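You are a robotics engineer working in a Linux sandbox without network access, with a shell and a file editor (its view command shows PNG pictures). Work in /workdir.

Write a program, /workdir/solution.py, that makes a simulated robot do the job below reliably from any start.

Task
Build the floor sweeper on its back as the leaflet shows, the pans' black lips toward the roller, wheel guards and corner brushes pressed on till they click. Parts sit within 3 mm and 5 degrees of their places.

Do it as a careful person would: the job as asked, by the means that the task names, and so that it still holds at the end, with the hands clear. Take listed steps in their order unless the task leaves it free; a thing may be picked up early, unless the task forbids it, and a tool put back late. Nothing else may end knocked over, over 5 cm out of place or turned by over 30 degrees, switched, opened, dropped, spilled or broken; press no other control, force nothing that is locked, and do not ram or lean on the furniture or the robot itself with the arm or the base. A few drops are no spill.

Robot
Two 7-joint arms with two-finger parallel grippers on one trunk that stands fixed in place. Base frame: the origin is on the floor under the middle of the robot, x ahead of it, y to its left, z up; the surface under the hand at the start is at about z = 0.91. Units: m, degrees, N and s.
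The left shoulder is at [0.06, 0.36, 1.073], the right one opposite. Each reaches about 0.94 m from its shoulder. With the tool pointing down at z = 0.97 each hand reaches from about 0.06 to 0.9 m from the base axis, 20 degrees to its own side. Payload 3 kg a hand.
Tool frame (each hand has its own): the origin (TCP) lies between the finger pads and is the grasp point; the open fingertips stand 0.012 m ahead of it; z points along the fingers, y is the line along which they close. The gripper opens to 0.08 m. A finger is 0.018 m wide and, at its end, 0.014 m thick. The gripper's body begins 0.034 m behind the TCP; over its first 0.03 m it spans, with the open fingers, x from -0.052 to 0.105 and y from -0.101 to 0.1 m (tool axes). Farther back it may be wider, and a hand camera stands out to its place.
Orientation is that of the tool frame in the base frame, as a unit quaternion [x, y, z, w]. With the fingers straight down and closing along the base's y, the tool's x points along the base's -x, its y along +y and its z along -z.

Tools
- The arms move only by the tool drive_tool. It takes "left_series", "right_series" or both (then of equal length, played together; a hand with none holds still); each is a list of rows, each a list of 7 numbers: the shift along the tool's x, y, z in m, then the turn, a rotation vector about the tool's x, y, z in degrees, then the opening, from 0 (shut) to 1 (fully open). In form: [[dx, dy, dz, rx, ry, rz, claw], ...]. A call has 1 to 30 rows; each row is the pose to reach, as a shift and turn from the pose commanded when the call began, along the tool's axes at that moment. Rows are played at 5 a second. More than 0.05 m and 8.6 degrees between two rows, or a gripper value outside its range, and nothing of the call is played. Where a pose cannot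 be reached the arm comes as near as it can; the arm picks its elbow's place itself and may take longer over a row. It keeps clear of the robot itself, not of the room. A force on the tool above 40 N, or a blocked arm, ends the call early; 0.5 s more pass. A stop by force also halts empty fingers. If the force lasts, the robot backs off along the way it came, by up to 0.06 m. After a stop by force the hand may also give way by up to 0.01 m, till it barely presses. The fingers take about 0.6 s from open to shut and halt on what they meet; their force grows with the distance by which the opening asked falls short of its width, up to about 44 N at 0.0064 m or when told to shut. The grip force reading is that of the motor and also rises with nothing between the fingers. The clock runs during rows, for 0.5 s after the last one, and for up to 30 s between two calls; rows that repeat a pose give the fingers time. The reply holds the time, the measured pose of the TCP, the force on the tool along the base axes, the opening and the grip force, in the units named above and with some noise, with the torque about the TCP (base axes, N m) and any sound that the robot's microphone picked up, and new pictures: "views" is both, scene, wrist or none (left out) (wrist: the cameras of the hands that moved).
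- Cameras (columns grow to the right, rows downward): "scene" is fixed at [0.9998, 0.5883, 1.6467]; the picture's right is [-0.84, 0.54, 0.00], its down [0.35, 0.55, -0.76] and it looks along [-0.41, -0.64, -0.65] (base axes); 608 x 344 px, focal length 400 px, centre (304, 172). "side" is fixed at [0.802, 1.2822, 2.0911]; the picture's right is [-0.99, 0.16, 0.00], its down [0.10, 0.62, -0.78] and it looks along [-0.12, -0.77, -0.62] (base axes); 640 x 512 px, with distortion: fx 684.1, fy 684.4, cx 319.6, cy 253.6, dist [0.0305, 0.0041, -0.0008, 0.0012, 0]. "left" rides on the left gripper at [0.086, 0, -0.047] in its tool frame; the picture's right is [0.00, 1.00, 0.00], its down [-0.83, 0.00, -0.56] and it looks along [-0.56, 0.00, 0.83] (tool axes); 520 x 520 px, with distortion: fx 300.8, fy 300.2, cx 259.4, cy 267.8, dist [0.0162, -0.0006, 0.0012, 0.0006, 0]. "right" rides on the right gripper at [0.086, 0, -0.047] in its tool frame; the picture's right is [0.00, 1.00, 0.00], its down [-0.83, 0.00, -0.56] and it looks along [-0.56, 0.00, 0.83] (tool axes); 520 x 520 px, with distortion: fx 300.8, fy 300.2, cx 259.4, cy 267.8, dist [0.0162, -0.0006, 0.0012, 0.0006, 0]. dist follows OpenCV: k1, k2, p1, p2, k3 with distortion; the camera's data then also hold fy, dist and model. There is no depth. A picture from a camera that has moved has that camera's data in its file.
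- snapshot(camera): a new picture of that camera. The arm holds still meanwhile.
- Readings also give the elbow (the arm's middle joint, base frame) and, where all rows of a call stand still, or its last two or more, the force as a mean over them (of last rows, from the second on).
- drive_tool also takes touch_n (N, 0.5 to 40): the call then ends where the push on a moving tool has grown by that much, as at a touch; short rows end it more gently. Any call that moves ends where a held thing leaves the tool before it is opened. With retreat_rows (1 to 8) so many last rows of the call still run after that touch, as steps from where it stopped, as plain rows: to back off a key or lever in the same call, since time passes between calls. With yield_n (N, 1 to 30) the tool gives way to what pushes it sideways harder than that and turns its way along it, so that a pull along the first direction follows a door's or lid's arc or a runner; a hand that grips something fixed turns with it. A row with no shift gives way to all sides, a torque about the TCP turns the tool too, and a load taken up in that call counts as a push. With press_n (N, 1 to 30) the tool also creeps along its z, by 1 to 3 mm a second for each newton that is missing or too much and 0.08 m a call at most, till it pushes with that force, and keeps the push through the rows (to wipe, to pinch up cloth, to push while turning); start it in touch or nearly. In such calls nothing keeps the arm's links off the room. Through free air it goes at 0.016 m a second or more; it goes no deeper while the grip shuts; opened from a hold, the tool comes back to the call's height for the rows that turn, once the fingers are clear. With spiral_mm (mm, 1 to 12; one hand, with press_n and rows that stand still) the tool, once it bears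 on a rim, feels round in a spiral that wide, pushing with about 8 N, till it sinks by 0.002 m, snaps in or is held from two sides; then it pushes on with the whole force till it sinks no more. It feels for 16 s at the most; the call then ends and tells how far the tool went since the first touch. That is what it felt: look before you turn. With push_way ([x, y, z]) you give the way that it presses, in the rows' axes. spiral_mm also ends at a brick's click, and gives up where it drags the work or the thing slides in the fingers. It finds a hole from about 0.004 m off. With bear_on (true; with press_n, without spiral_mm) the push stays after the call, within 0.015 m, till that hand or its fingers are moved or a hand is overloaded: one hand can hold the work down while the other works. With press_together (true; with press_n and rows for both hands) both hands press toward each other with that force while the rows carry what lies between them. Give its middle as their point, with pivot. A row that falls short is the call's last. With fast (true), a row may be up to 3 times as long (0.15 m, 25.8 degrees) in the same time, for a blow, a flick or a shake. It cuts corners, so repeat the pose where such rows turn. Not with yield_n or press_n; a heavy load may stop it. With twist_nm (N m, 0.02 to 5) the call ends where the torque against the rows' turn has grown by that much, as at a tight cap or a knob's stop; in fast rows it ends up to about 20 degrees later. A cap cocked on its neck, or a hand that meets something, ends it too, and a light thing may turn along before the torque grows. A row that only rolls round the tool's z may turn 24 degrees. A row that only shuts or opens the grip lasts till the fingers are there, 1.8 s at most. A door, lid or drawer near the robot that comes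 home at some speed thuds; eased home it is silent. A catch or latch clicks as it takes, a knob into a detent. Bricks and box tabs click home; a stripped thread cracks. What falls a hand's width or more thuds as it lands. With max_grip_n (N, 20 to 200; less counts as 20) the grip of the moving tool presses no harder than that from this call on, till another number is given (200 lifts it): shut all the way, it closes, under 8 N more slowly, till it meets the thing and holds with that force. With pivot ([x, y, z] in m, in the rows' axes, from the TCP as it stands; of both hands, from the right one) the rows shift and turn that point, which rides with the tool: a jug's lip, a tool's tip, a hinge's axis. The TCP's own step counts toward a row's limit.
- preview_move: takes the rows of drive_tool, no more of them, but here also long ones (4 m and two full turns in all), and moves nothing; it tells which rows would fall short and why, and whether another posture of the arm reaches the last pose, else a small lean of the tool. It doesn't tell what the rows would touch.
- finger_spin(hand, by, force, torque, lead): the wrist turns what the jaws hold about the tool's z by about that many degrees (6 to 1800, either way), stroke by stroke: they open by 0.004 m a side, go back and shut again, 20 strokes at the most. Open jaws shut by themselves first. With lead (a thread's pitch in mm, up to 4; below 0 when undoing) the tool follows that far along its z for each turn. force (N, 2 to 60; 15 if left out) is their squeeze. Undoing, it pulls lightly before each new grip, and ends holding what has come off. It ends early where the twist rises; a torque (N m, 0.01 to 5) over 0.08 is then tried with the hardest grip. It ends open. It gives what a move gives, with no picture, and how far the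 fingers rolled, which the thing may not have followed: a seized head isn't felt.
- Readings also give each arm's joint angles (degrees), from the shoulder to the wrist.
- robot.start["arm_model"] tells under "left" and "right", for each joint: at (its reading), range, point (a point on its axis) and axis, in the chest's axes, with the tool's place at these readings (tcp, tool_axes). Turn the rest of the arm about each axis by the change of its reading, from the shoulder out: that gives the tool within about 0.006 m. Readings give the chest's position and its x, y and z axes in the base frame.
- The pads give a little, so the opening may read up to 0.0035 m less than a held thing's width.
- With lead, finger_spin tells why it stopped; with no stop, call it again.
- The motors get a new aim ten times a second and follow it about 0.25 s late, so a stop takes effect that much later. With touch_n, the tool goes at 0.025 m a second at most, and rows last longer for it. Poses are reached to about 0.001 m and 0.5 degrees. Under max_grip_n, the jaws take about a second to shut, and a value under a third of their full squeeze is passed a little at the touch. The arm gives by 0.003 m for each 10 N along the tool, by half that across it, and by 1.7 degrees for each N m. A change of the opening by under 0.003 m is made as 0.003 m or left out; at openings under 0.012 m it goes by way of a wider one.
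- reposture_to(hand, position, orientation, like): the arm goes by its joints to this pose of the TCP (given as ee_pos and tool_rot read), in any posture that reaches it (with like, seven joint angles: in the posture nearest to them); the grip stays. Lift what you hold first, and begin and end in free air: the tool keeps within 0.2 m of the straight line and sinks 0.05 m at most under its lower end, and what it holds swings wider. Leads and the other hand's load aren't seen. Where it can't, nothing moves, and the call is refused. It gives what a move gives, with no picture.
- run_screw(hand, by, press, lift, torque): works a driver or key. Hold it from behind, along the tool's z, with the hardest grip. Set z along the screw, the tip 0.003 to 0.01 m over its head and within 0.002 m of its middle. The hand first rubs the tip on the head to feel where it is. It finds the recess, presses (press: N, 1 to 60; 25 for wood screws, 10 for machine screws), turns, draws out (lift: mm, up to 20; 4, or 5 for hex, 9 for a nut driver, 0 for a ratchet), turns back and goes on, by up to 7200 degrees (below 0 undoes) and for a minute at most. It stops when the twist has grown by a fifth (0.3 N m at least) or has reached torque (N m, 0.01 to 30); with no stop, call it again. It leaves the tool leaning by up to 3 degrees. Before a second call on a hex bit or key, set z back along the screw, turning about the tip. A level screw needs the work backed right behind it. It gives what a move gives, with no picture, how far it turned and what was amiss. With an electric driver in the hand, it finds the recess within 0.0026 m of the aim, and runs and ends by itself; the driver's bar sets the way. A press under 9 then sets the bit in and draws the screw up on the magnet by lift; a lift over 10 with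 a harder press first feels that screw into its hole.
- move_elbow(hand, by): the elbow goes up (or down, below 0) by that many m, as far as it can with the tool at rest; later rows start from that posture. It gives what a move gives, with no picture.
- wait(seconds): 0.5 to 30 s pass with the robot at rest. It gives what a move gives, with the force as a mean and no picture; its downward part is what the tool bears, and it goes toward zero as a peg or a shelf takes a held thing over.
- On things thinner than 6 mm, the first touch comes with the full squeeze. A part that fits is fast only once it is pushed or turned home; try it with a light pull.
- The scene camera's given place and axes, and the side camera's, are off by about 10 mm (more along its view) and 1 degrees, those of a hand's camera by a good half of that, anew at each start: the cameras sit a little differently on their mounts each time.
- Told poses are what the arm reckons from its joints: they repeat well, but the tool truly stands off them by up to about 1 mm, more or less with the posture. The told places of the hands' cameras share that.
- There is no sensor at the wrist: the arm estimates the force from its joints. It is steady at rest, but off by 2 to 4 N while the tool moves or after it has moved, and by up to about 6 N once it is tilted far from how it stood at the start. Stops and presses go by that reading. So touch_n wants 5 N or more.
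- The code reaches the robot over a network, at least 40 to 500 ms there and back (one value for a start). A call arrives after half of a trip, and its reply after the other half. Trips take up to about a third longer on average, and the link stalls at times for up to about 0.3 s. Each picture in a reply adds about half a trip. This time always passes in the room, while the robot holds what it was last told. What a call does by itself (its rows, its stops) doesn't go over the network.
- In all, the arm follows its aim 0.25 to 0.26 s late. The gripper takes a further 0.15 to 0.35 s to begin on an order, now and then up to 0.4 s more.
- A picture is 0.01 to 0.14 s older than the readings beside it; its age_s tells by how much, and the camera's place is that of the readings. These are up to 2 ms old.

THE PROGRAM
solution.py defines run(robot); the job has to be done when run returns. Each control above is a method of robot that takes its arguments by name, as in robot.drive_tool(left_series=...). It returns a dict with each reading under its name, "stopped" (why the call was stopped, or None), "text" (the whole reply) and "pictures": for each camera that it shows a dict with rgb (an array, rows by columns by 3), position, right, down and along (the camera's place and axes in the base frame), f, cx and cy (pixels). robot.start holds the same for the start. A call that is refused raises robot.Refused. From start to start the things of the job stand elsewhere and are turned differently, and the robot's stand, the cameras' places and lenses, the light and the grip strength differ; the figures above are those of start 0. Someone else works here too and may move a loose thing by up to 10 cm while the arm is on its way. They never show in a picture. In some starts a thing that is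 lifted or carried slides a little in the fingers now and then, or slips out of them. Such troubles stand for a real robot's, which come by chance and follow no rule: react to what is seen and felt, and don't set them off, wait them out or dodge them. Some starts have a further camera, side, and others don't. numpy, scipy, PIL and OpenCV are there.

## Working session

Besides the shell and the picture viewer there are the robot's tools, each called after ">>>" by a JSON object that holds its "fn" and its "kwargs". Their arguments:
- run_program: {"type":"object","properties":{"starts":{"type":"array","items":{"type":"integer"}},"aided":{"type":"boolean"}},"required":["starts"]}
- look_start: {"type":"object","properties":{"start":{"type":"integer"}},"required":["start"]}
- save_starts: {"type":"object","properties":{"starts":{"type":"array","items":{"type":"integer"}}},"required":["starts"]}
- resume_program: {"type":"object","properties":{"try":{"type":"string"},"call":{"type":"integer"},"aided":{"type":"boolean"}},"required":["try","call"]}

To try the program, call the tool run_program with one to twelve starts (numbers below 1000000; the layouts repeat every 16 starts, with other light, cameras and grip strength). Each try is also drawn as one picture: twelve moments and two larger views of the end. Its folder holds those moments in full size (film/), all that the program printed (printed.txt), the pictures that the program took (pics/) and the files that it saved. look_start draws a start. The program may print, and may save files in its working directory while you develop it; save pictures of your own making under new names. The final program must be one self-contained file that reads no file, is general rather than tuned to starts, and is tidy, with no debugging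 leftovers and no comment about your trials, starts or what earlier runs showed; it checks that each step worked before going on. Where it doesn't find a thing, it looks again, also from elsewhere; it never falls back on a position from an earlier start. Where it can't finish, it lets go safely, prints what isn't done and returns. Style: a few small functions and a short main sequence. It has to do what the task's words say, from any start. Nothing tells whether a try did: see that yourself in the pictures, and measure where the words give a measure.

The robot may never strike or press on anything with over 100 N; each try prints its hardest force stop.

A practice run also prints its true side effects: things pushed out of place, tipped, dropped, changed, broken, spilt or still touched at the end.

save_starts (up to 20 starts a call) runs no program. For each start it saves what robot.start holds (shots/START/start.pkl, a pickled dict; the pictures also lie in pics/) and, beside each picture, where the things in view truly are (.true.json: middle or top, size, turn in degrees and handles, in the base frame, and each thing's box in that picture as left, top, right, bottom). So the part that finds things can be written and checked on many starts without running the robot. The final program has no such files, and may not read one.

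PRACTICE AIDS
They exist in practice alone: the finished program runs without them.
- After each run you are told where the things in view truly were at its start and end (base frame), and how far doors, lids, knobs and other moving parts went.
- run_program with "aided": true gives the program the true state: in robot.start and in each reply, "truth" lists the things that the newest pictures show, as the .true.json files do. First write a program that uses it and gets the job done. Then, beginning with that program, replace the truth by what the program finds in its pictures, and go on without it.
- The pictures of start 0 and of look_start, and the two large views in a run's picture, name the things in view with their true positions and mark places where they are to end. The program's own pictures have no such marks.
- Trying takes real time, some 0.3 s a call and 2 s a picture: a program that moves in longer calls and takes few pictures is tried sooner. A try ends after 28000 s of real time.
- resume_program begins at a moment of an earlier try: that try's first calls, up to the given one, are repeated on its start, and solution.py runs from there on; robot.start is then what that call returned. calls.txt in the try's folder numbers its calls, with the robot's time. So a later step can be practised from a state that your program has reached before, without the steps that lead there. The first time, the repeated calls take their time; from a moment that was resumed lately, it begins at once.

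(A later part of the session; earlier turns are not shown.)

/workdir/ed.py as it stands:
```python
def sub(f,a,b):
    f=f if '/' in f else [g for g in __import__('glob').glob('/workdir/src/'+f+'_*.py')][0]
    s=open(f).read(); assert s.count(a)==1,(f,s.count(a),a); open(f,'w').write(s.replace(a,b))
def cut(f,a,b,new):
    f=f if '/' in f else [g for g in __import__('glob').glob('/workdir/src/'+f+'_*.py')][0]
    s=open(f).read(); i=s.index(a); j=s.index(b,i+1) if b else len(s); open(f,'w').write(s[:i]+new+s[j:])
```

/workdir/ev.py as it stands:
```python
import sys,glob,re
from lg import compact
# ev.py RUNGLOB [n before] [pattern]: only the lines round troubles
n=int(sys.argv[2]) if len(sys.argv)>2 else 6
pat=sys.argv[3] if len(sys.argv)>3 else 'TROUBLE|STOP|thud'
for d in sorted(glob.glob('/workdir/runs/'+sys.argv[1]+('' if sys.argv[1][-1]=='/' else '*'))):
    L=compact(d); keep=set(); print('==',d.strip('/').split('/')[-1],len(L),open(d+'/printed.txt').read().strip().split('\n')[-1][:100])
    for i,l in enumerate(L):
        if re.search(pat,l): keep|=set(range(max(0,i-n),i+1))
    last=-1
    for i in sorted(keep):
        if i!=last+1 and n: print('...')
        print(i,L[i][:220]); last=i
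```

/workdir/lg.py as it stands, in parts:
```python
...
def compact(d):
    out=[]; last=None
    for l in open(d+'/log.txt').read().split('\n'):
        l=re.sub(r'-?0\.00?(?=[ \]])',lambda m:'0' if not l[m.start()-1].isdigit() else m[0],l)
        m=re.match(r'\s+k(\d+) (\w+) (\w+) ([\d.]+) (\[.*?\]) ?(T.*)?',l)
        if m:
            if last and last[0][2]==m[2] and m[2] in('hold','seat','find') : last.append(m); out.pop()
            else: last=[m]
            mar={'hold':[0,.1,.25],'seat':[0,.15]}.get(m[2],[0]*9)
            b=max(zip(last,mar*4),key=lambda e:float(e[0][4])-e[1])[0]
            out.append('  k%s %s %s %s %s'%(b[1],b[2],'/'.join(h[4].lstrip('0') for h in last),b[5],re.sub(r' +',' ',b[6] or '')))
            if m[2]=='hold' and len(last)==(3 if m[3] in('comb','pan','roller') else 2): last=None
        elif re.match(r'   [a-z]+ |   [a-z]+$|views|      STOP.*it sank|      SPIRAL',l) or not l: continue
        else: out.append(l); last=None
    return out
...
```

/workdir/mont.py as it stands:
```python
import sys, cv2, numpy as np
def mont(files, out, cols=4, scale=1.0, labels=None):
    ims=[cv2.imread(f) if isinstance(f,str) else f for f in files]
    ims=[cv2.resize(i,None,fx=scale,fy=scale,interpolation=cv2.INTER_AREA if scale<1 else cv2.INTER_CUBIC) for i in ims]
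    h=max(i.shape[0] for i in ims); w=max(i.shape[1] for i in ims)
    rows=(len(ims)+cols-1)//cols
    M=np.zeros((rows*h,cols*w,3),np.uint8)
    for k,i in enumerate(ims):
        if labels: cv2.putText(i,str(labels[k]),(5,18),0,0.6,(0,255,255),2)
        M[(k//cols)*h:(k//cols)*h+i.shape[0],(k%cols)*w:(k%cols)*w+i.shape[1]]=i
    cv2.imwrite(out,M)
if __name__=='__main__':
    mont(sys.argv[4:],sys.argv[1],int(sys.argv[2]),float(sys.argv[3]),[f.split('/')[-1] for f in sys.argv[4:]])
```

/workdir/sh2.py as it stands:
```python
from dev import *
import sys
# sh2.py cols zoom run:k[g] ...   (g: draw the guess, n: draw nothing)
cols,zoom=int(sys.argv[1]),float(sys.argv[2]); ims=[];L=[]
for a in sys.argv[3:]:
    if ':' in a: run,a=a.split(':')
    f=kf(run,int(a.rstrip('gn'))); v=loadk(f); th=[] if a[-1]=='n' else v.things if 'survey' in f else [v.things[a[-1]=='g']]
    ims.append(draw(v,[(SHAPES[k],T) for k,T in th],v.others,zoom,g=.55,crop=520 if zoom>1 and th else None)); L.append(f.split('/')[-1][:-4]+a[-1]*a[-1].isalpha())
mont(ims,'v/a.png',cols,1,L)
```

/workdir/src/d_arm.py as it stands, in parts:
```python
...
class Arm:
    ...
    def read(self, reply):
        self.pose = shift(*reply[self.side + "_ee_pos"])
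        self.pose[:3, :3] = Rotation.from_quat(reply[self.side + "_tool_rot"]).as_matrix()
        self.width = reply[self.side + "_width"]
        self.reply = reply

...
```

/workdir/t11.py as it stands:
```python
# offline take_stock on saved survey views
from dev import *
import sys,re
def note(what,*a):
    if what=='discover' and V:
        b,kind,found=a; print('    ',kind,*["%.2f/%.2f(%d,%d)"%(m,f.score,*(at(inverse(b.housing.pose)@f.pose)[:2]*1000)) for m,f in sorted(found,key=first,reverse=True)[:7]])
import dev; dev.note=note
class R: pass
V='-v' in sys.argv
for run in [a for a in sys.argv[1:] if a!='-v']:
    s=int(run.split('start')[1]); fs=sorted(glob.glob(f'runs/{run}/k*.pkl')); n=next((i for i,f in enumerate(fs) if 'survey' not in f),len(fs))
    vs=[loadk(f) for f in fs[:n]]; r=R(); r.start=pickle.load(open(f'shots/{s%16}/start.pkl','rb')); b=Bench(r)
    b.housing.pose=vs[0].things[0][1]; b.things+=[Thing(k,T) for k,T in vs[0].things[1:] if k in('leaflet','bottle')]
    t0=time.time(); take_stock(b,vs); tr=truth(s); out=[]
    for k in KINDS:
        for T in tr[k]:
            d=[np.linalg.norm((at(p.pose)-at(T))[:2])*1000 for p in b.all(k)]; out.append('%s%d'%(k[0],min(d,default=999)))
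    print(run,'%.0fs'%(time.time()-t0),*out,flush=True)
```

```bash
cd /workdir; ls runs | tail -13; export OMP_NUM_THREADS=1; python3 ev.py 017_start16/ 7 | cut -c1-200;  python3 ev.py 017_start19/ 4 | cut -c1-200 | head -14; cat runs/017_start21/log.txt | cut -c1-900 | head -14
```

```text
016_start1
017_start16
017_start17
017_start18
017_start19
017_start20
017_start21
017_start22
017_start23
017_start24
017_start25
017_start26
017_start29
== 017_start16 288 not done: brush
...
46 down [-0.2 0.8 -0.4 | -0.06 0.04 -0.12] [0.9, 2.1, 4.4] [-0.35, 0.23, 0.14]
47   k67 foll .77 [0.7 1.0 0.1 | -0.08 0.17 -0.16] T[ 1 -1 -1]
48   k68 judge .63 [1.0 0.1 0.7 | -0.04 -0.44 0.02] T[-1 -1 -1]
49   k69 judge .61 [1.3 0 0.9 | -0.03 -0.60 -0.03] T[-1 0 -1]
50 seat pan 0.63 True [[-0.0006, -0.0007, 0], [-0.0006, -0.0008, 0.0013]]
51 plan pan left 5.3514 [0 4.3 0.2 | 6.00 0 0] [0 0 51.4 | 178.46 0 -23.49] [0 -58.5 4.0 | 0 0 180.00] 0
52   k70 locate .13 [-10.8 -7.7 0 | 0.02 0.01 7.70] T[ 48 -32 0]
53 TROUBLE the pan is not where it was [-256.4 -2.7 102.0 | -172.85 -2.88 22.52] 0.0137
...
158 down [0.3 0.5 9.5 | 0.11 0.07 -0.02] [0.5, 1.4, 1.3] [-0.2, 0.1, 0.02]
159 spiral [-2.1 -1.6 1.1 | -0.17 -0.35 -0.02] 0.0342
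160   k147 foll .43 [0.4 -0.8 0 | 0 0 0.15] T[ 1 0 -1]
161   k148 find .84/.79 [-0.7 -0.7 -0.1 | -0.07 0.03 0.16] T[ 2 0 -1]
162   k150 judge  [0 0 0 | 0 0 0] T[ 1 -1 1]
163   k151 judge  [0 0 0 | 0 0 0] T[ 1 -1 1]
164 seat brush 0 False [[0.0, 0.0, 0], [0.0, 0.0, 0]]
165 TROUBLE the brush is not in its place [-33.6 -11.4 170.0 | -171.66 -28.30 -30.32] 0.0421
...
180 down [-0.7 0 7.4 | 0.22 -0.01 0.17] [0.6, 1.4, 0.9] [-0.24, -0.14, 0.15]
181 spiral [-0.3 0.2 -0.2 | 0.02 -0.12 0.17] 0.0343
182   k163 foll .43 [0.1 0.4 0 | 0 0 -0.25] T[1 0 0]
183   k164 find .86/.84 [-1.2 0.5 0.1 | -0.15 0.03 -0.16] T[ 2 -1 0]
184   k166 judge  [0 0 0 | 0 0 0] T[1 0 0]
185   k167 judge  [0 0 0 | 0 0 0] T[1 0 0]
186 seat brush 0 False [[0.0, 0.0, 0], [0.0, 0.0, 0]]
187 TROUBLE the brush is not in its place [-33.7 -14.4 169.8 | -171.44 -28.68 -30.52] 0.0424
...
251 right_width: 0.0343
252 right_grip_force: 31.2
253 right_joint angles: [10.1, 52.3, 20.8, 53.6, -25.2, 71.2, -120.8]
254 right_elbow: [0.3468, -0.2789, 1.2051]
255 right joints allow a turn about the tool's z of: [250.0, -90.0]
256 chest position: [-0.0, 0.0, 1.0731]
257 chest axes: [[1.0, 0.0, 0], [0.0, 1.0, 0], [0.0, 0.0, 1.0]]
258 TROUBLE the right arm was stopped on its way: it fell short [-105.2 114.4 88.7 | -104.35 -136.29 -9.02] 0.0343
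...
271   k206 hold .54/.58 [-0.3 0.5 -0.1 | -0.01 -0.01 0] T[ 0 0 -1]
272   k208 foll .95 [-0.2 -0.1 0 | -0.02 -0.01 -0.39] T[3 0 0]
273 down [-0.2 -0.5 2.2 | 0.12 -0.25 -0.21] [-1.6, 0.8, 6.7] [-0.12, -0.03, -0.14]
274   k209 foll .92 [0.7 0.6 0 | -0.01 -0.01 0.51] T[ 2 -1 0]
275   k210 judge .62 [-0.1 0.8 0 | 0 -0.03 0] T[ 1 -2 2]
276   k211 judge .64 [1.6 -4.5 6.8 | 0.20 -2.05 0] T[ 0 3 -5]
277 seat brush 0.62 True [[0.0006, -0.0004, 0], [0.0006, -0.0004, 0]]
278 TROUBLE no hand gets at the brush to press it [-102.0 105.9 105.3 | -137.11 106.56 12.11] 0.0424
279   k212 find .71/.69 [-0.7 -0.1 0 | 0.10 0 -0.08] T[ 2 -1 0]
280 in seat? brush 0.0371
281 TROUBLE no hand gets at the brush to press it [-34.4 -13.0 170.3 | -171.15 -28.98 -30.58] 0.0424
282   k217 find .69/.68 [-0.3 -0.3 -0.1 | 0.09 0.01 0.03] T[ 3 -1 0]
283 in seat? brush 0.053
284 TROUBLE no hand gets at the brush to press it [-34.5 -12.9 170.7 | -171.71 -28.95 -30.21] 0.0424
285   k222 find .71/.71 [0.2 0.3 0.1 | 0.09 0 0.04] T[ 3 -1 0]
286 in seat? brush 0.0285
287 TROUBLE no hand gets at the brush to press it [-35.1 -12.9 169.4 | -171.43 -28.97 -30.20] 0.0424
== 017_start19 200 not done: brush
...
188   k158 foll .92 [0.8 0.4 0 | -0.01 -0.02 0.26] T[ 1 0 -1]
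189   k159 judge .56 [-0.5 0.5 0.3 | -0.02 -0.03 0] T[ 1 -1 2]
190   k160 judge .62 [1.0 -6.1 8.2 | -0.13 -0.38 0] T[ 0 6 -6]
191 seat brush 0.56 True [[0.0008, -0.0, 0.0002], [0.0008, -0.0, 0.0002]]
192 TROUBLE no hand gets at the brush to press it [-101.8 104.9 109.8 | -136.72 105.93 12.59] 0.0422
193   k162 find .60/.62 [-0.9 -4.6 0.2 | 0.11 0.03 0.24] T[-2 1 -1]
194 review cradle 0.9279 [0.1 -2.3 0 | 0.02 0.07 0.13]
195 TROUBLE no hand gets at the brush to press it [-5.3 15.4 169.6 | 137.66 -106.23 12.02] 0.0422
196   k167 find .70/.72 [2.2 0.2 -0.1 | -0.01 0.11 -0.07] T[ 3 1 -1]
197 TROUBLE no hand gets at the brush to press it [24.5 34.1 169.1 | 86.93 -137.55 15.09] 0.0422
198   k171 find .63/.59 [5.7 0.2 0.1 | 0.07 0.03 0.07] T[-2 1 -1]
199 TROUBLE no hand gets at the brush to press it [-8.9 15.2 170.9 | 137.76 -106.06 12.01] 0.0422
cal left [2.0 -1.0 -8.4 | -0.01 0.38 0.67] [581.7 -2.7 910.0 | -0.00 -0.00 -139.86] [0.2  0.24 0.22 0.17 0.2  0.27 0.18] [0.95, 0.89, 0.92, 0.93, 0.91, 0.96, 0.94]
cal right [1.2 6.9 -12.0 | -0.20 0.45 0.18] [580.3 -2.4 910.0 | -0.00 -0.00 -139.52] [0.29 0.44 0.24 0.18 0.2  0.3 ] [0.94, 0.89, 0.93, 0.91, 0.93, 0.94]
views 26 [('leaflet', '[100.4 247.5 0.0 | 0.00 0.00 3.66]'), ('bottle', '[-279.2 287.7 0.0 | 0.00 0.00 -0.34]')]
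   rack 0.66/0.90(351,66) 0.26/0.40(355,36) 0.25/0.42(357,24) 0.21/0.35(347,96) 0.04/0.06(347,91)
   wheel 0.84/0.84(335,179)
   wheel 0.78/0.78(346,103)
   wheel 0.84/0.84(356,28)
   wheel 0.72/0.72(366,-46)
   cradle 0.60/0.93(-258,122) 0.11/0.28(-285,120) 0.04/0.08(-244,123)
   roller 0.75/0.75(-260,123)
   guard 0.85/0.93(272,-29) 0.65/0.76(186,-15) 0.12/0.26(183,3) 0.12/0.26(272,-15) 0.11/0.26(272,-60) 0.11/0.25(191,-40)
   pan 0.71/0.98(-237,-111) 0.60/0.84(-260,40) 0.31/0.52(-272,38) 0.24/0.32(-233,-161) 0.20/0.28(-260,-10) 0.19/0.33(-222,45) 0.18/0.30(-266,-11)
   comb 0.67/0.96(-252,205) 0.16/0.28(-237,209) 0.16/0.33(-204,218) 0.11/0.19(-272,201) 0.05/0.10(-304,193)
   brush 0.34/0.73(178,182) 0.32/0.74(173,118) 0.28/0.69(250,117) 0.25/0.59(31,182)
```

```bash
cd /workdir && grep -A22 -m1 "^stuck" runs/017_start16/log.txt | cut -c1-250; grep -A22 -m1 "^stuck" runs/017_start29/log.txt | cut -c1-250; for d in runs/017_start17 runs/017_start18; do ls $d | head -5; done
```

```text
stuck [-0.8 -0.3 5.5 | 0.19 0.09 -0.10] clock: 844.6
left_ee_pos: [0.1693, 0.6608, 1.0942]
left_tool_rot: [-0.573, 0.82, 0.002, -0.002]
left_contact_force: [1.3, 1.3, 1.1]
left_torque: [0.02, 0.07, 0.09]
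left_width: 0.0208
left_grip_force: 0.1
left_joint angles: [-42.2, -47.2, -23.6, 153.2, -18.2, 72.5, 16.8]
left_elbow: [-0.0961, 0.263, 1.3431]
right_ee_pos: [0.8136, -0.0942, 0.9976]
right_tool_rot: [0.963, -0.256, 0.082, 0.019]
right_contact_force: [0.5, 0.6, 0.1]
right_torque: [-0.17, 0.22, -0.23]
right_width: 0.0343
right_grip_force: 31.2
right_joint angles: [10.1, 52.3, 20.8, 53.6, -25.2, 71.2, -120.8]
right_elbow: [0.3468, -0.2789, 1.2051]
right joints allow a turn about the tool's z of: [250.0, -90.0]
chest position: [-0.0, 0.0, 1.0731]
chest axes: [[1.0, 0.0, 0.0], [0.0, 1.0, 0.0], [0.0, 0.0, 1.0]]
TROUBLE the right arm was stopped on its way: it fell short [-105.2 114.4 88.7 | -104.35 -136.29 -9.02] 0.0343
down [0.7 -0.2 2.6 | 0.00 -0.00 0.18] [0.3, 1.0, 2.4] [-0.26, 0.08, 0.0]
   k197 find housing 0.83 [-2.9 0.2 0.0 | 0.08 0.03 0.00] T[ 2 -1  0]
stuck [1.2 -1.5 5.0 | 0.15 -0.20 -0.11] clock: 426.9
left_ee_pos: [0.8554, 0.1348, 1.005]
left_tool_rot: [0.9, 0.428, 0.067, 0.044]
left_contact_force: [1.5, 0.6, -1.8]
left_torque: [-0.07, 0.08, -0.01]
left_width: 0.0404
left_grip_force: 28.1
left_joint angles: [7.9, 63.2, 24.2, 33.7, -23.7, 76.7, -107.6]
left_elbow: [0.368, 0.283, 1.1483]
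right_ee_pos: [0.1687, -0.6599, 1.0932]
right_tool_rot: [0.575, 0.818, -0.002, 0.002]
right_contact_force: [0.2, 0.5, 1.6]
right_torque: [-0.13, 0.04, -0.04]
right_width: 0.0178
right_grip_force: 0.1
right_joint angles: [-52.6, -45.2, -15.1, 154.1, -11.5, 70.2, 10.7]
right_elbow: [-0.0591, -0.2389, 1.352]
left joints allow a turn about the tool's z of: [100.0, -230.0]
chest position: [0.0002, 0.0001, 1.073]
chest axes: [[1.0, 0.0, 0.0], [0.0, 1.0, 0.0], [0.0, 0.0, 1.0]]
TROUBLE the left arm was stopped on its way: it fell short [-251.6 99.1 94.5 | 11.56 -174.08 -11.53] 0.0404
down [-0.2 1.5 5.5 | -0.14 -0.20 0.22] [0.9, 0.3, 0.3] [-0.14, -0.07, -0.06]
   k68 find housing 0.88 [3.6 1.2 -0.1 | 0.05 -0.05 -0.06] T[ 1 -1  0]
k000_survey.pkl
k001_survey.pkl
k002_survey.pkl
k003_survey.pkl
k004_survey.pkl
log.txt
pics
printed.txt
solution.py
```

```bash
cd /workdir && export OMP_NUM_THREADS=1; for s in 17 18 20 22 24 25 26; do echo $s $(wc -l < runs/017_start$s/log.txt) $(ls runs/017_start$s/pics | wc -l) $(stat -c %y runs/017_start$s/log.txt | cut -c12-19); done; python3 - <<'E'
from ed import *
sub('/workdir/lg.py',"r'   [a-z]+ |","r'left_|right_|right joi|left joi|chest|   [a-z]+ |")
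sub('/workdir/lg.py',"('hold','seat','find')","('hold','judge','find')")
sub('/workdir/lg.py',"'seat':[0,.15]","'judge':[0,.15]")
E
python3 lg.py 017_start29/ 0 95 | cut -c1-150
```

```text
17 8 62 18:07:16
18 1 46 18:05:44
20 2 50 18:07:21
22 12 52 18:07:16
24 8 58 18:07:29
25 11 58 18:07:36
26 7 60 18:17:11
== 017_start29
cal left [-4.8 4.6 11.4 | 0.07 -0.16 0.02] [600.3 36.4 910.0 | 0 0 -136.48] [0.12 0.25 0.14 0.2  0.29 0.13 0.24] [0.91, 0.86, 0.91, 0.92, 0.91, 0.93, 
cal right [4.1 3.8 4.3 | -0.43 0.22 -0.36] [598.2 35.1 910.0 | 0 0 -136.68] [0.12 0.19 0.16 0.26 0.19 0.2 ] [0.92, 0.89, 0.93, 0.91, 0.93, 0.95]
plan comb right 12.5826 [0 0.8 0.1 | 8.00 0 0] [50.0 0 19.2 | 175.73 0 -38.96] [0 0 4.0 | 0 0 0] 0
  k26 locate .97 [1.4 -2.0 0.2 | -0.01 -0.02 -0.53] T[ 0 0 -1]
reached [0.4 -0.2 0.8 | 0.04 0.22 0.19] False
gripped comb 0.0109 29.3 [0.4 -0.5 0.3 | 0.04 0.22 0.19]
  k27 hold .62/.71/.65 [0 0.8 0 | 0 0.01 -0.01] T[ 0 -1 0]
  k30 hold .79/.80/.80 [0.1 0.8 0 | 0 0.01 -0.11] T[ 0 -2 0]
  k33 foll .79 [-0.6 -0.3 0.3 | 0.07 0.03 -0.07] T[ 0 0 -1]
down [-0.1 -0.8 1.7 | 0.22 0.30 0.10] [1.1, 0.7, 0.9] [-0.07, 0.12, -0.14]
  k34 foll .84 [0.3 -0.3 0 | 0.09 0.07 0.02] T[ 0 0 -1]
  k36 judge .25/.45 [-8.1 0.2 4.2 | 0.04 0.85 -0.53] T[ 8 0 -2]
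seat comb 0.25 False [[-0.0009, 0.0011, 0.0001], [0.0002, -0.0, 0]]
  k37 find .92/.92 [1.3 0.6 -0.1 | -0.04 -0.06 0.01] T[-2 -1 -1]
  k39 judge .60/.70 [0.2 -0.7 0.1 | 0.01 0.01 0.20] T[-2 0 2]
seat comb 0.6 True [[-0.0008, 0.0006, 0.0001], [-0.0004, 0.0002, 0.0001]]
plan roller left 3.5312 [0 0 0 | 8.00 0 0] [0 0 4.7 | 0 -175.00 0] [0 0 34.5 | 0 0 0] 0
  k41 locate .73 [0.9 -0.5 0.2 | 0 0.03 0.06] T[ 1 -1 0]
  k42 locate .64 [-0.5 -0.3 0.5 | 0 -0.06 -0.13] T[ 1 -1 0]
reached [-0.2 0.4 -0.5 | 0.05 -0.02 0.01] False
gripped roller 0.0406 28.9 [0 0.3 -0.3 | 0.05 -0.02 0.01]
  k43 hold .32/.33/.34 [0.5 -0.4 0.3 | 0 0.11 -0.02] T[ 3 -1 0]
  k46 hold .22/.26/.26 [0.9 -0.9 -0.1 | 0 -0.01 -0.03] T[ 2 0 -3]
  k49 foll .57 [-1.7 0.2 -0.2 | 0.14 0.13 0.14] T[ 0 -1 0]
down [-0.4 0.3 3.1 | 0.15 -0.13 0.03] [1.0, 0.0, 0.9] [-0.01, 0.03, -0.01]
spiral [-1.7 0.6 2.9 | 0.10 0.13 -0.43] 0.0405
  k50 hold .27/.30/.26 [0.7 -0.5 -0.1 | 0 0.01 -0.09] T[ 2 -1 -3]
  k53 foll .51 [-1.2 1.4 -0.3 | -0.10 -0.01 -0.01] T[ 2 -2 0]
down [-0.1 0.7 3.3 | -0.05 0.37 0.21] [1.2, -0.4, 1.3] [0.03, -0.08, 0.07]
spiral [-1.4 0 2.9 | 0.01 -0.14 0.67] 0.0405
  k54 hold .33/.41/.42 [0.7 -0.5 -0.2 | 0 -0.03 0.12] T[ 2 -1 -2]
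  k57 foll .43 [-3.0 0.4 0.1 | 0.01 0.06 0.22] T[ 3 -1 0]
  k58 find .91/.90 [-0.9 0.5 0 | -0.08 -0.08 0.34] T[ 1 -1 0]
  k61 hold .07/.22/.28 [0 -1.1 -16.0 | 0 0 0] T[ 4 -1 10]
  k63 foll .58 [-1.1 0.2 0 | -0.10 0.05 -0.04] T[ 2 -1 0]
down [-0.3 -0.2 6.8 | -0.15 0.02 -0.23] [1.7, 0.1, 0.1] [0.03, 0.08, 0]
spiral [-0.8 1.7 6.4 | 0.12 0.15 -0.71] 0.0404
  k64 hold .09/.14/.21 [0.3 0.7 0 | 0 -0.02 -0.22] T[ 4 -2 -6]
  k67 foll .55 [-0.5 2.4 0.4 | -0.02 0 -0.43] T[ 2 -1 -1]
down [2.7 0.3 6.3 | -0.13 0.38 -0.06] [0.7, 1.1, 4.1] [0.02, -0.13, -0.11]
spiral [2.0 0 6.2 | 0.19 0 -0.54] 0.0404
TROUBLE the roller does not go in [2.0 -0.1 45.7 | -0.81 -175.01 -0.33] 0.0404
stuck [1.2 -1.5 5.0 | 0.15 -0.20 -0.11] clock: 426.9
TROUBLE the left arm was stopped on its way: it fell short [-251.6 99.1 94.5 | 11.56 -174.08 -11.53] 0.0404
down [-0.2 1.5 5.5 | -0.14 -0.20 0.22] [0.9, 0.3, 0.3] [-0.14, -0.07, -0.06]
  k68 find .88/.88 [3.6 1.2 -0.1 | 0.05 -0.05 -0.06] T[ 1 -1 0]
review cradle 0.8651 [-0.4 1.4 0.2 | 0.01 0.12 0.13]
review roller 0.8361 [0.6 2.5 0.1 | 0 -0.08 0.19]
review pan 0.8937 [0.4 0.2 -0.3 | 0.08 -0.11 -0.08]
in seat? roller 0.1315
plan roller left 2.6187 [0 0 0 | 3.00 0 0] [15.0 0 4.0 | -180.00 0 0] [0 0 34.5 | 0 0 180.00] 0
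  k73 locate .78 [2.3 -0.4 0.2 | 0 0.08 0.13] T[-1 -1 -1]
  k74 locate .82 [-1.9 0.2 0.1 | 0 -0.07 0] T[ 1 -1 -1]
reached [-0.2 -0.1 0.1 | -0.06 -0.07 0.34] False
gripped roller 0.0405 29.5 [-0.2 -0.1 0.1 | 0.15 0.23 -0.20]
  k76 hold .19/.49/.59 [0.3 -1.0 -13.1 | 0 0.03 0.02] T[ 0 1 12]
SLID [0.3 -1.0 -13.1 | 0 0.03 0.02]
  k78 hold .39/.41/.41 [0 -0.3 0 | 0 -0.01 -0.24] T[-2 2 12]
  k81 foll .65 [0.1 -0.1 0 | 0.13 0.10 -0.10] T[ 1 -1 0]
down [0 -0.2 -2.5 | -0.03 0.02 -0.15] [-0.1, -1.0, 0.2] [-0.06, -0.15, 0.02]
  k82 foll .84 [0.2 0.1 -0.1 | -0.02 -0.04 0.06] T[ 1 -1 0]
  k83 judge .64/.64 [-1.0 0.3 1.1 | 0 -0.10 -0.04] T[ 2 -1 0]
seat roller 0.64 True [[0.001, 0.0004, 0.001], [0.0009, 0.0005, 0.0012]]
plan pan left 0.7931 [0 0 0 | 0 0 0] [0 0 49.5 | 0 180.00 0] [0 58.5 4.0 | 0 0 0] 0
  k85 locate .83 [0 0.1 0 | -0.04 0.04 0.01] T[ 1 -1 0]
reached [0.2 -0.5 -0.1 | -0.17 -0.12 -0.24] False
gripped pan 0.0073 29.1 [0.2 -0.5 -0.3 | -0.17 -0.12 -0.24]
  k86 hold .79/.51/.79 [0.8 -0.8 -0.3 | 0.01 0.01 -0.02] T[ 1 -1 0]
  k89 hold .68/.68/.68 [0.9 -0.9 -0.2 | 0.02 -0.02 0.01] T[ 1 -1 1]
  k92 foll .77 [0.8 0.6 0 | 0.03 0 -0.41] T[ 0 -1 0]
down [0.2 0.2 -0.1 | -0.04 -0.07 0.15] [1.6, 0.1, 0.9] [-0.02, 0.1, 0.19]
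  k93 foll .89 [0.9 1.4 0 | -0.04 0.01 0.27] T[ 1 -1 0]
  k94 judge .74/.73 [-0.7 0.2 0.4 | 0.04 0.02 -0.01] T[ 2 -1 0]
seat pan 0.74 True [[0.0007, 0.0003, 0.0005], [0.0007, 0.0003, 0.0004]]
plan pan left 1.0059 [0 0 0 | 0 0 0] [0 0 49.5 | -180.00 0 0] [0 -58.5 4.0 | 0 0 180.00] 0
  k96 locate .85 [0.1 0 0.1 | 0.02 0 0.10] T[ 1 -1 0]
reached [0.1 -0.2 -0.4 | 0 -0.05 -0.04] False
gripped pan 0.0073 29.2 [0.1 -0.2 -0.5 | 0 -0.05 -0.04]
  k97 hold .76/.76/.76 [-0.4 0.1 -0.1 | 0.01 0.04 0.11] T[1 1 1]
  k100 hold .64/.65/.70 [-0.3 0.1 0.2 | -0.01 -0.05 0.02] T[-1 2 1]
  k103 foll .70 [-1.2 -0.2 0 | 0.01 -0.05 0] T[ 2 -1 0]
down [0.2 0.2 -0.2 | 0.14 -0.20 -0.23] [0.3, -0.6, 1.9] [0.02, 0.07, 0.04]
  k104 foll .80 [0.4 0.2 0 | -0.06 0.06 -0.11] T[ 2 -1 0]
  k105 judge .80/.78 [1.1 -0.2 1.6 | 0.23 -0.56 0.18] T[-1 0 -1]
seat pan 0.8 True [[0.0011, 0.0005, 0.0008], [0.0008, 0.0008, 0.0024]]
plan wheel left 0.592 [0 0 0 | 0 0 0] [0 0 22.0 | -180.00 0 0] [-105.5 -58.0 32.0 | 0 0 -90.00] 0
  k107 locate .73 [-1.8 -1.9 0 | -0.03 0 0.04] T[1 1 0]
reached [0 0.3 0 | 0.17 -0.03 0.02] False
gripped wheel 0.0133 29.0 [-0.2 0.3 -0.2 | 0.17 -0.03 0.02]
  k108 hold .86/.85 [0.2 0.3 0 | 0 0 0.06] T[1 1 0]
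  k110 hold .80/.82 [0.2 0.3 0 | 0 0 0.06] T[1 1 0]
  k112 foll .93 [-0.2 0.2 -0.1 | 0.24 -0.18 -0.05] T[ 2 -1 0]
down [-0.2 -0.2 1.1 | -0.19 0.34 -0.06] [1.8, 0.0, 1.5] [-0.1, 0.19, -0.07]
  k113 foll .94 [-0.1 0.1 0 | 0.15 -0.08 -0.11] T[ 2 -1 0]
  k114 judge .46/.49 [1.1 0.3 0.4 | 0.06 0 0.17] T[-2 -2 1]
```

View /workdir/runs/017_start21/film.png

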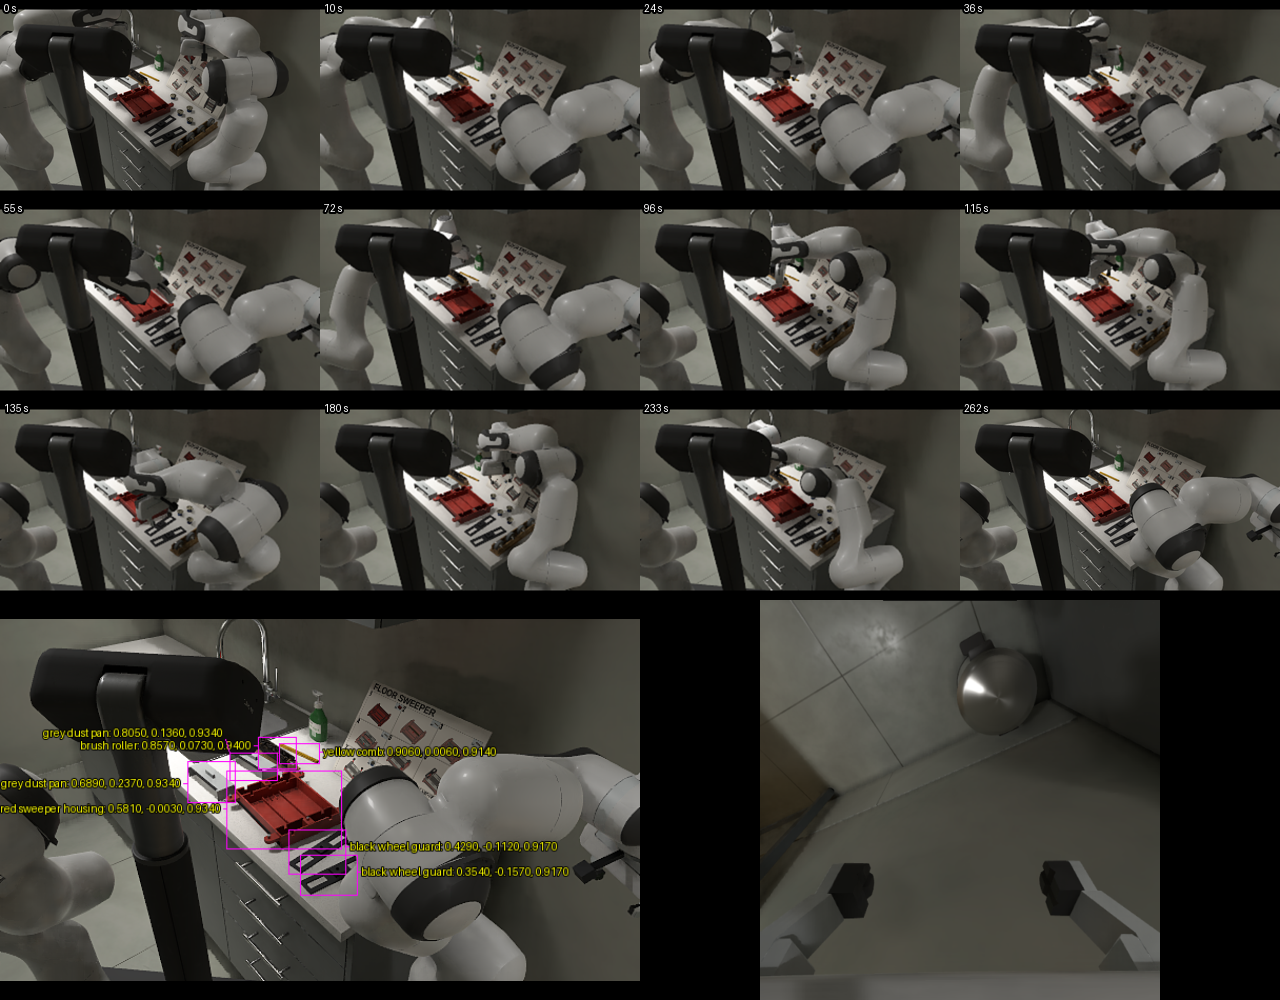

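```bash
cd /workdir && export OMP_NUM_THREADS=1; free -m; cat /sys/fs/cgroup/memory.max /sys/fs/cgroup/memory.peak /sys/fs/cgroup/memory.events /sys/fs/cgroup/cpu.max 2>/dev/null; nproc; df -h /workdir | tail -1; du -sh runs; cat runs/017_start17/printed.txt | tail -5; cat > t22.py <<'E'
import resource,sys,cProfile,pstats
sys.argv=['t11.py','017_start21']
import dev; print('base MB',resource.getrusage(0).ru_maxrss//1024)
pr=cProfile.Profile(); pr.enable(); exec(open('t11.py').read()); pr.disable(); print('peak MB',resource.getrusage(0).ru_maxrss//1024)
pstats.Stats(pr).sort_stats('cumtime').print_stats(16)
E
python3 t22.py | cut -c1-140 | grep -v '^$'; ps aux --sort=-rss | head -5 | cut -c1-200
```

```text
               total        used        free      shared  buff/cache   available
Mem:            3984         356        3407          13         444        3628
Swap:              0           0           0
1
/dev/vda        252G  3.4G   78G   5% /
1.9G	runs
base MB 103
017_start21 44s c1 r1 p0 p0 w0 w0 w0 w0 g0 g0 b1 b1 b1 b3
peak MB 530
         2922044 function calls (2922034 primitive calls) in 44.943 seconds
   Ordered by: cumulative time
   List reduced from 401 to 16 due to restriction <16>
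   ncalls  tottime  percall  cumtime  percall filename:lineno(function)
        1    0.001    0.001   44.944   44.944 {built-in method builtins.exec}
        1    0.001    0.001   44.943   44.943 <string>:1(<module>)
        1    0.000    0.000   43.705   43.705 <string>:1048(take_stock)
        6    0.002    0.000   42.530    7.088 <string>:1021(discover)
        6    0.152    0.025   23.052    3.842 <string>:489(search)
       39    0.048    0.001   17.939    0.460 <string>:998(measure)
       63    0.728    0.012   17.572    0.279 <string>:391(hunt)
      987    0.019    0.000   17.178    0.017 <string>:497(<genexpr>)
      658   16.774    0.025   16.774    0.025 {filter2D}
      126    0.277    0.002    8.765    0.070 <string>:361(fit)
   126619    6.227    0.000    6.227    0.000 {method 'reduce' of 'numpy.ufunc' objects}
     5725    3.565    0.001    6.087    0.001 <string>:253(project)
        8    0.469    0.059    5.569    0.696 <string>:468(clue_map)
      567    0.520    0.001    5.562    0.010 <string>:292(outline)
      567    0.565    0.001    4.237    0.007 <string>:269(first_hits)
      567    0.277    0.000    3.520    0.006 <string>:330(differ)
USER       PID %CPU %MEM    VSZ   RSS TTY      STAT START   TIME COMMAND
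root         1  0.2  0.2  62480 11852 ?        S<Ll 12:52   0:57 /process_api --firecracker-init --addr 0.0.0.0:2024 --max-ws-buffer-size 32768 --block-local-connections --log-vsock-port 5002 --contro
agent    20586  0.0  0.1   7112  4232 ?        R    18:46   0:00 ps aux --sort=-rss
agent      439  0.0  0.0   6080  3576 ?        Ss   12:52   0:00 bash /dev/fd/3
```

```bash
cd /workdir && export OMP_NUM_THREADS=1; dmesg 2>/dev/null | grep -i "killed process" | tail -3; grep -h -B3 -A2 "SPIRAL" runs/017_start*/log.txt runs/016*/log.txt | grep -E "^down|SPIRAL|^spiral" | cut -c1-420; python3 sh2.py 4 1 017_start29:43 46 61 64 74 76 76g 78
```

```text
down [0.3 0.5 9.5 | 0.11 0.07 -0.02] [0.5, 1.4, 1.3] [-0.2, 0.1, 0.02]
      SPIRAL ['the right tool went since the first touch: [-0.0028, 0.001, -0.0088]', 'stopped in row 10 (right hand): it sank and bears again, or is held from two sides; the commanded pose is now the measured one']
spiral [-2.1 -1.6 1.1 | -0.17 -0.35 -0.02] 0.0342
down [-0.7 0.0 7.4 | 0.22 -0.01 0.17] [0.6, 1.4, 0.9] [-0.24, -0.14, 0.15]
      SPIRAL ['the right tool went since the first touch: [0.0004, -0.0001, -0.0077]', 'stopped in row 10 (right hand): it sank and bears again, or is held from two sides; the commanded pose is now the measured one']
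spiral [-0.3 0.2 -0.2 | 0.02 -0.12 0.17] 0.0343
down [0.4 0.1 7.4 | 0.00 -0.21 0.20] [0.3, 1.5, 0.6] [-0.15, 0.05, 0.01]
      SPIRAL ['the right tool went since the first touch: [-0.0001, 0.0004, -0.0073]', 'stopped in row 10 (right hand): it sank and bears again, or is held from two sides; the commanded pose is now the measured one']
spiral [0.9 -0.3 -0.3 | -0.48 0.17 0.11] 0.0343
down [0.3 -0.3 9.1 | -0.05 -0.19 -0.17] [0.6, 1.2, 0.8] [-0.31, 0.17, 0.01]
      SPIRAL ['the right tool went since the first touch: [0.0004, 0.0, 0.0]']
spiral [0.1 -0.1 0.7 | -0.07 0.06 -1.19] 0.0345
down [-0.2 0.3 13.6 | -0.18 -0.18 0.21] [1.5, 1.2, 1.4] [-0.32, 0.33, 0.06]
      SPIRAL ['the right tool went since the first touch: [0.0002, 0.0007, -0.0083]', 'stopped in row 10 (right hand): it sank and bears again, or is held from two sides; the commanded pose is now the measured one']
spiral [-0.1 1.0 5.1 | 0.28 -0.06 0.14] 0.0343
      SPIRAL ['the right tool went since the first touch: [0.0007, 0.0004, 0.0]']
spiral [0.4 2.0 4.9 | 0.19 -0.20 0.14] 0.0343
down [-0.8 -0.1 8.6 | 0.21 -0.10 0.16] [-0.3, 1.3, 0.6] [-0.01, 0.07, 0.04]
      SPIRAL ['the right tool went since the first touch: [0.0001, -0.0003, -0.0074]', 'stopped in row 9 (right hand): it sank and bears again, or is held from two sides; the commanded pose is now the measured one']
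spiral [-0.2 -0.0 1.5 | 0.25 0.05 0.16] 0.0344
down [0.4 0.2 7.3 | -0.07 -0.27 -0.03] [-1.4, -0.3, 1.1] [0.3, -0.09, -0.09]
      SPIRAL ['the right tool went since the first touch: [0.0003, -0.0001, 0.0]']
spiral [0.2 -0.9 -0.1 | -0.44 -0.08 0.74] 0.0342
down [-0.2 -0.1 11.1 | 0.18 0.06 -0.26] [0.0, 0.1, 2.4] [-0.14, 0.15, 0.24]
      SPIRAL ['the left tool went since the first touch: [-0.0023, 0.0, -0.0086]', 'stopped in row 10 (left hand): it sank and bears again, or is held from two sides; the commanded pose is now the measured one']
spiral [1.2 1.1 2.4 | 0.13 0.65 -0.29] 0.0342
down [-0.1 -0.8 5.4 | -0.07 -0.26 0.00] [0.0, -0.6, 1.9] [0.1, -0.04, 0.04]
      SPIRAL ['the left tool went since the first touch: [0.0003, 0.0006, -0.0003]']
spiral [0.6 -0.7 -0.2 | -0.18 -0.21 -0.36] 0.0109
down [-0.1 -0.4 7.8 | 0.14 -0.20 -0.00] [-1.3, -1.9, -2.3] [0.25, 0.0, -0.13]
      SPIRAL ['the left tool went since the first touch: [0.0009, 0.0009, 0.0]']
spiral [-1.4 -0.0 1.4 | 0.17 0.16 0.36] 0.0316
down [0.9 0.1 7.8 | -0.12 -0.25 0.18] [-0.1, -1.8, 0.6] [0.3, 0.05, 0.01]
      SPIRAL ['the left tool went since the first touch: [0.0004, 0.0002, 0.0]']
spiral [0.1 0.2 1.3 | 0.22 0.23 0.39] 0.0314
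down [0.4 -0.5 8.8 | -0.12 -0.18 -0.39] [-1.5, -1.6, 0.0] [0.16, -0.12, -0.08]
      SPIRAL ['the left tool went since the first touch: [0.0003, 0.0, 0.0]']
spiral [0.3 0.2 1.0 | 0.08 -0.07 -1.06] 0.0344
down [0.5 -0.4 9.4 | -0.13 -0.12 -0.05] [-0.9, -2.3, 0.1] [0.21, -0.05, 0.0]
      SPIRAL ['the left tool went since the first touch: [0.0002, 0.0011, -0.0079]', 'stopped in row 10 (left hand): it sank and bears again, or is held from two sides; the commanded pose is now the measured one']
spiral [-0.4 0.3 1.1 | -0.19 -0.02 -0.05] 0.0342
down [0.4 0.2 10.3 | 0.08 0.19 -0.14] [-0.3, -1.2, 1.1] [0.19, 0.16, 0.04]
      SPIRAL ['the left tool went since the first touch: [-0.0019, -0.001, -0.0086]', 'stopped in row 10 (left hand): it sank and bears again, or is held from two sides; the commanded pose is now the measured one']
spiral [0.2 -1.7 1.8 | 0.19 -0.01 -0.14] 0.0344
down [-0.4 0.3 3.1 | 0.15 -0.13 0.03] [1.0, 0.0, 0.9] [-0.01, 0.03, -0.01]
      SPIRAL ['the left tool went since the first touch: [0.0015, 0.0009, -0.0003]']
spiral [-1.7 0.6 2.9 | 0.10 0.13 -0.43] 0.0405
down [-0.1 0.7 3.3 | -0.05 0.37 0.21] [1.2, -0.4, 1.3] [0.03, -0.08, 0.07]
      SPIRAL ['the left tool went since the first touch: [0.0011, 0.0007, -0.0004]']
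spiral [-1.4 0.0 2.9 | 0.01 -0.14 0.67] 0.0405
down [-0.3 -0.2 6.8 | -0.15 0.02 -0.23] [1.7, 0.1, 0.1] [0.03, 0.08, 0.0]
      SPIRAL ['the left tool went since the first touch: [0.0015, -0.0011, -0.0002]']
spiral [-0.8 1.7 6.4 | 0.12 0.15 -0.71] 0.0404
down [2.7 0.3 6.3 | -0.13 0.38 -0.06] [0.7, 1.1, 4.1] [0.02, -0.13, -0.11]
      SPIRAL ['the left tool went since the first touch: [0.0003, 0.001, -0.0002]']
spiral [2.0 -0.0 6.2 | 0.19 0.00 -0.54] 0.0404
down [-0.4 -0.3 9.8 | -0.06 -0.10 0.15] [1.3, 0.6, 0.5] [0.08, 0.23, 0.03]
      SPIRAL ['the left tool went since the first touch: [-0.0001, -0.0003, -0.0084]', 'stopped in row 10 (left hand): it sank and bears again, or is held from two sides; the commanded pose is now the measured one']
spiral [0.1 -0.4 1.7 | 0.10 -0.14 0.15] 0.0342
down [0.5 -0.5 8.5 | 0.07 0.11 0.09] [-0.1, 0.5, 1.5] [0.07, -0.06, 0.0]
      SPIRAL ['the right tool went since the first touch: [-0.0011, 0.0028, -0.0084]', 'stopped in row 10 (right hand): it sank and bears again, or is held from two sides; the commanded pose is now the measured one']
spiral [3.3 -1.0 -0.1 | -0.40 0.23 0.18] 0.0343
      SPIRAL ['the right tool went since the first touch: [0.0002, 0.0, -0.0266]', 'stopped in row 10 (right hand): it sank and bears again, or is held from two sides; the commanded pose is now the measured one']
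spiral [-1.7 -0.8 -18.7 | -0.63 4.48 1.13] 0.0107
      SPIRAL ['the left tool went since the first touch: [-0.0001, -0.0003, -0.0072]', 'stopped in row 10 (left hand): it sank and bears again, or is held from two sides; the commanded pose is now the measured one']
spiral [-1.0 0.5 -8.8 | 0.09 0.32 0.62] 0.0268
      SPIRAL ['the right tool went since the first touch: [-0.0004, 0.0003, -0.0079]', 'stopped in row 10 (right hand): it sank and bears again, or is held from two sides; the commanded pose is now the measured one']
spiral [0.2 -0.1 2.3 | 0.36 -0.07 0.27] 0.0346
```

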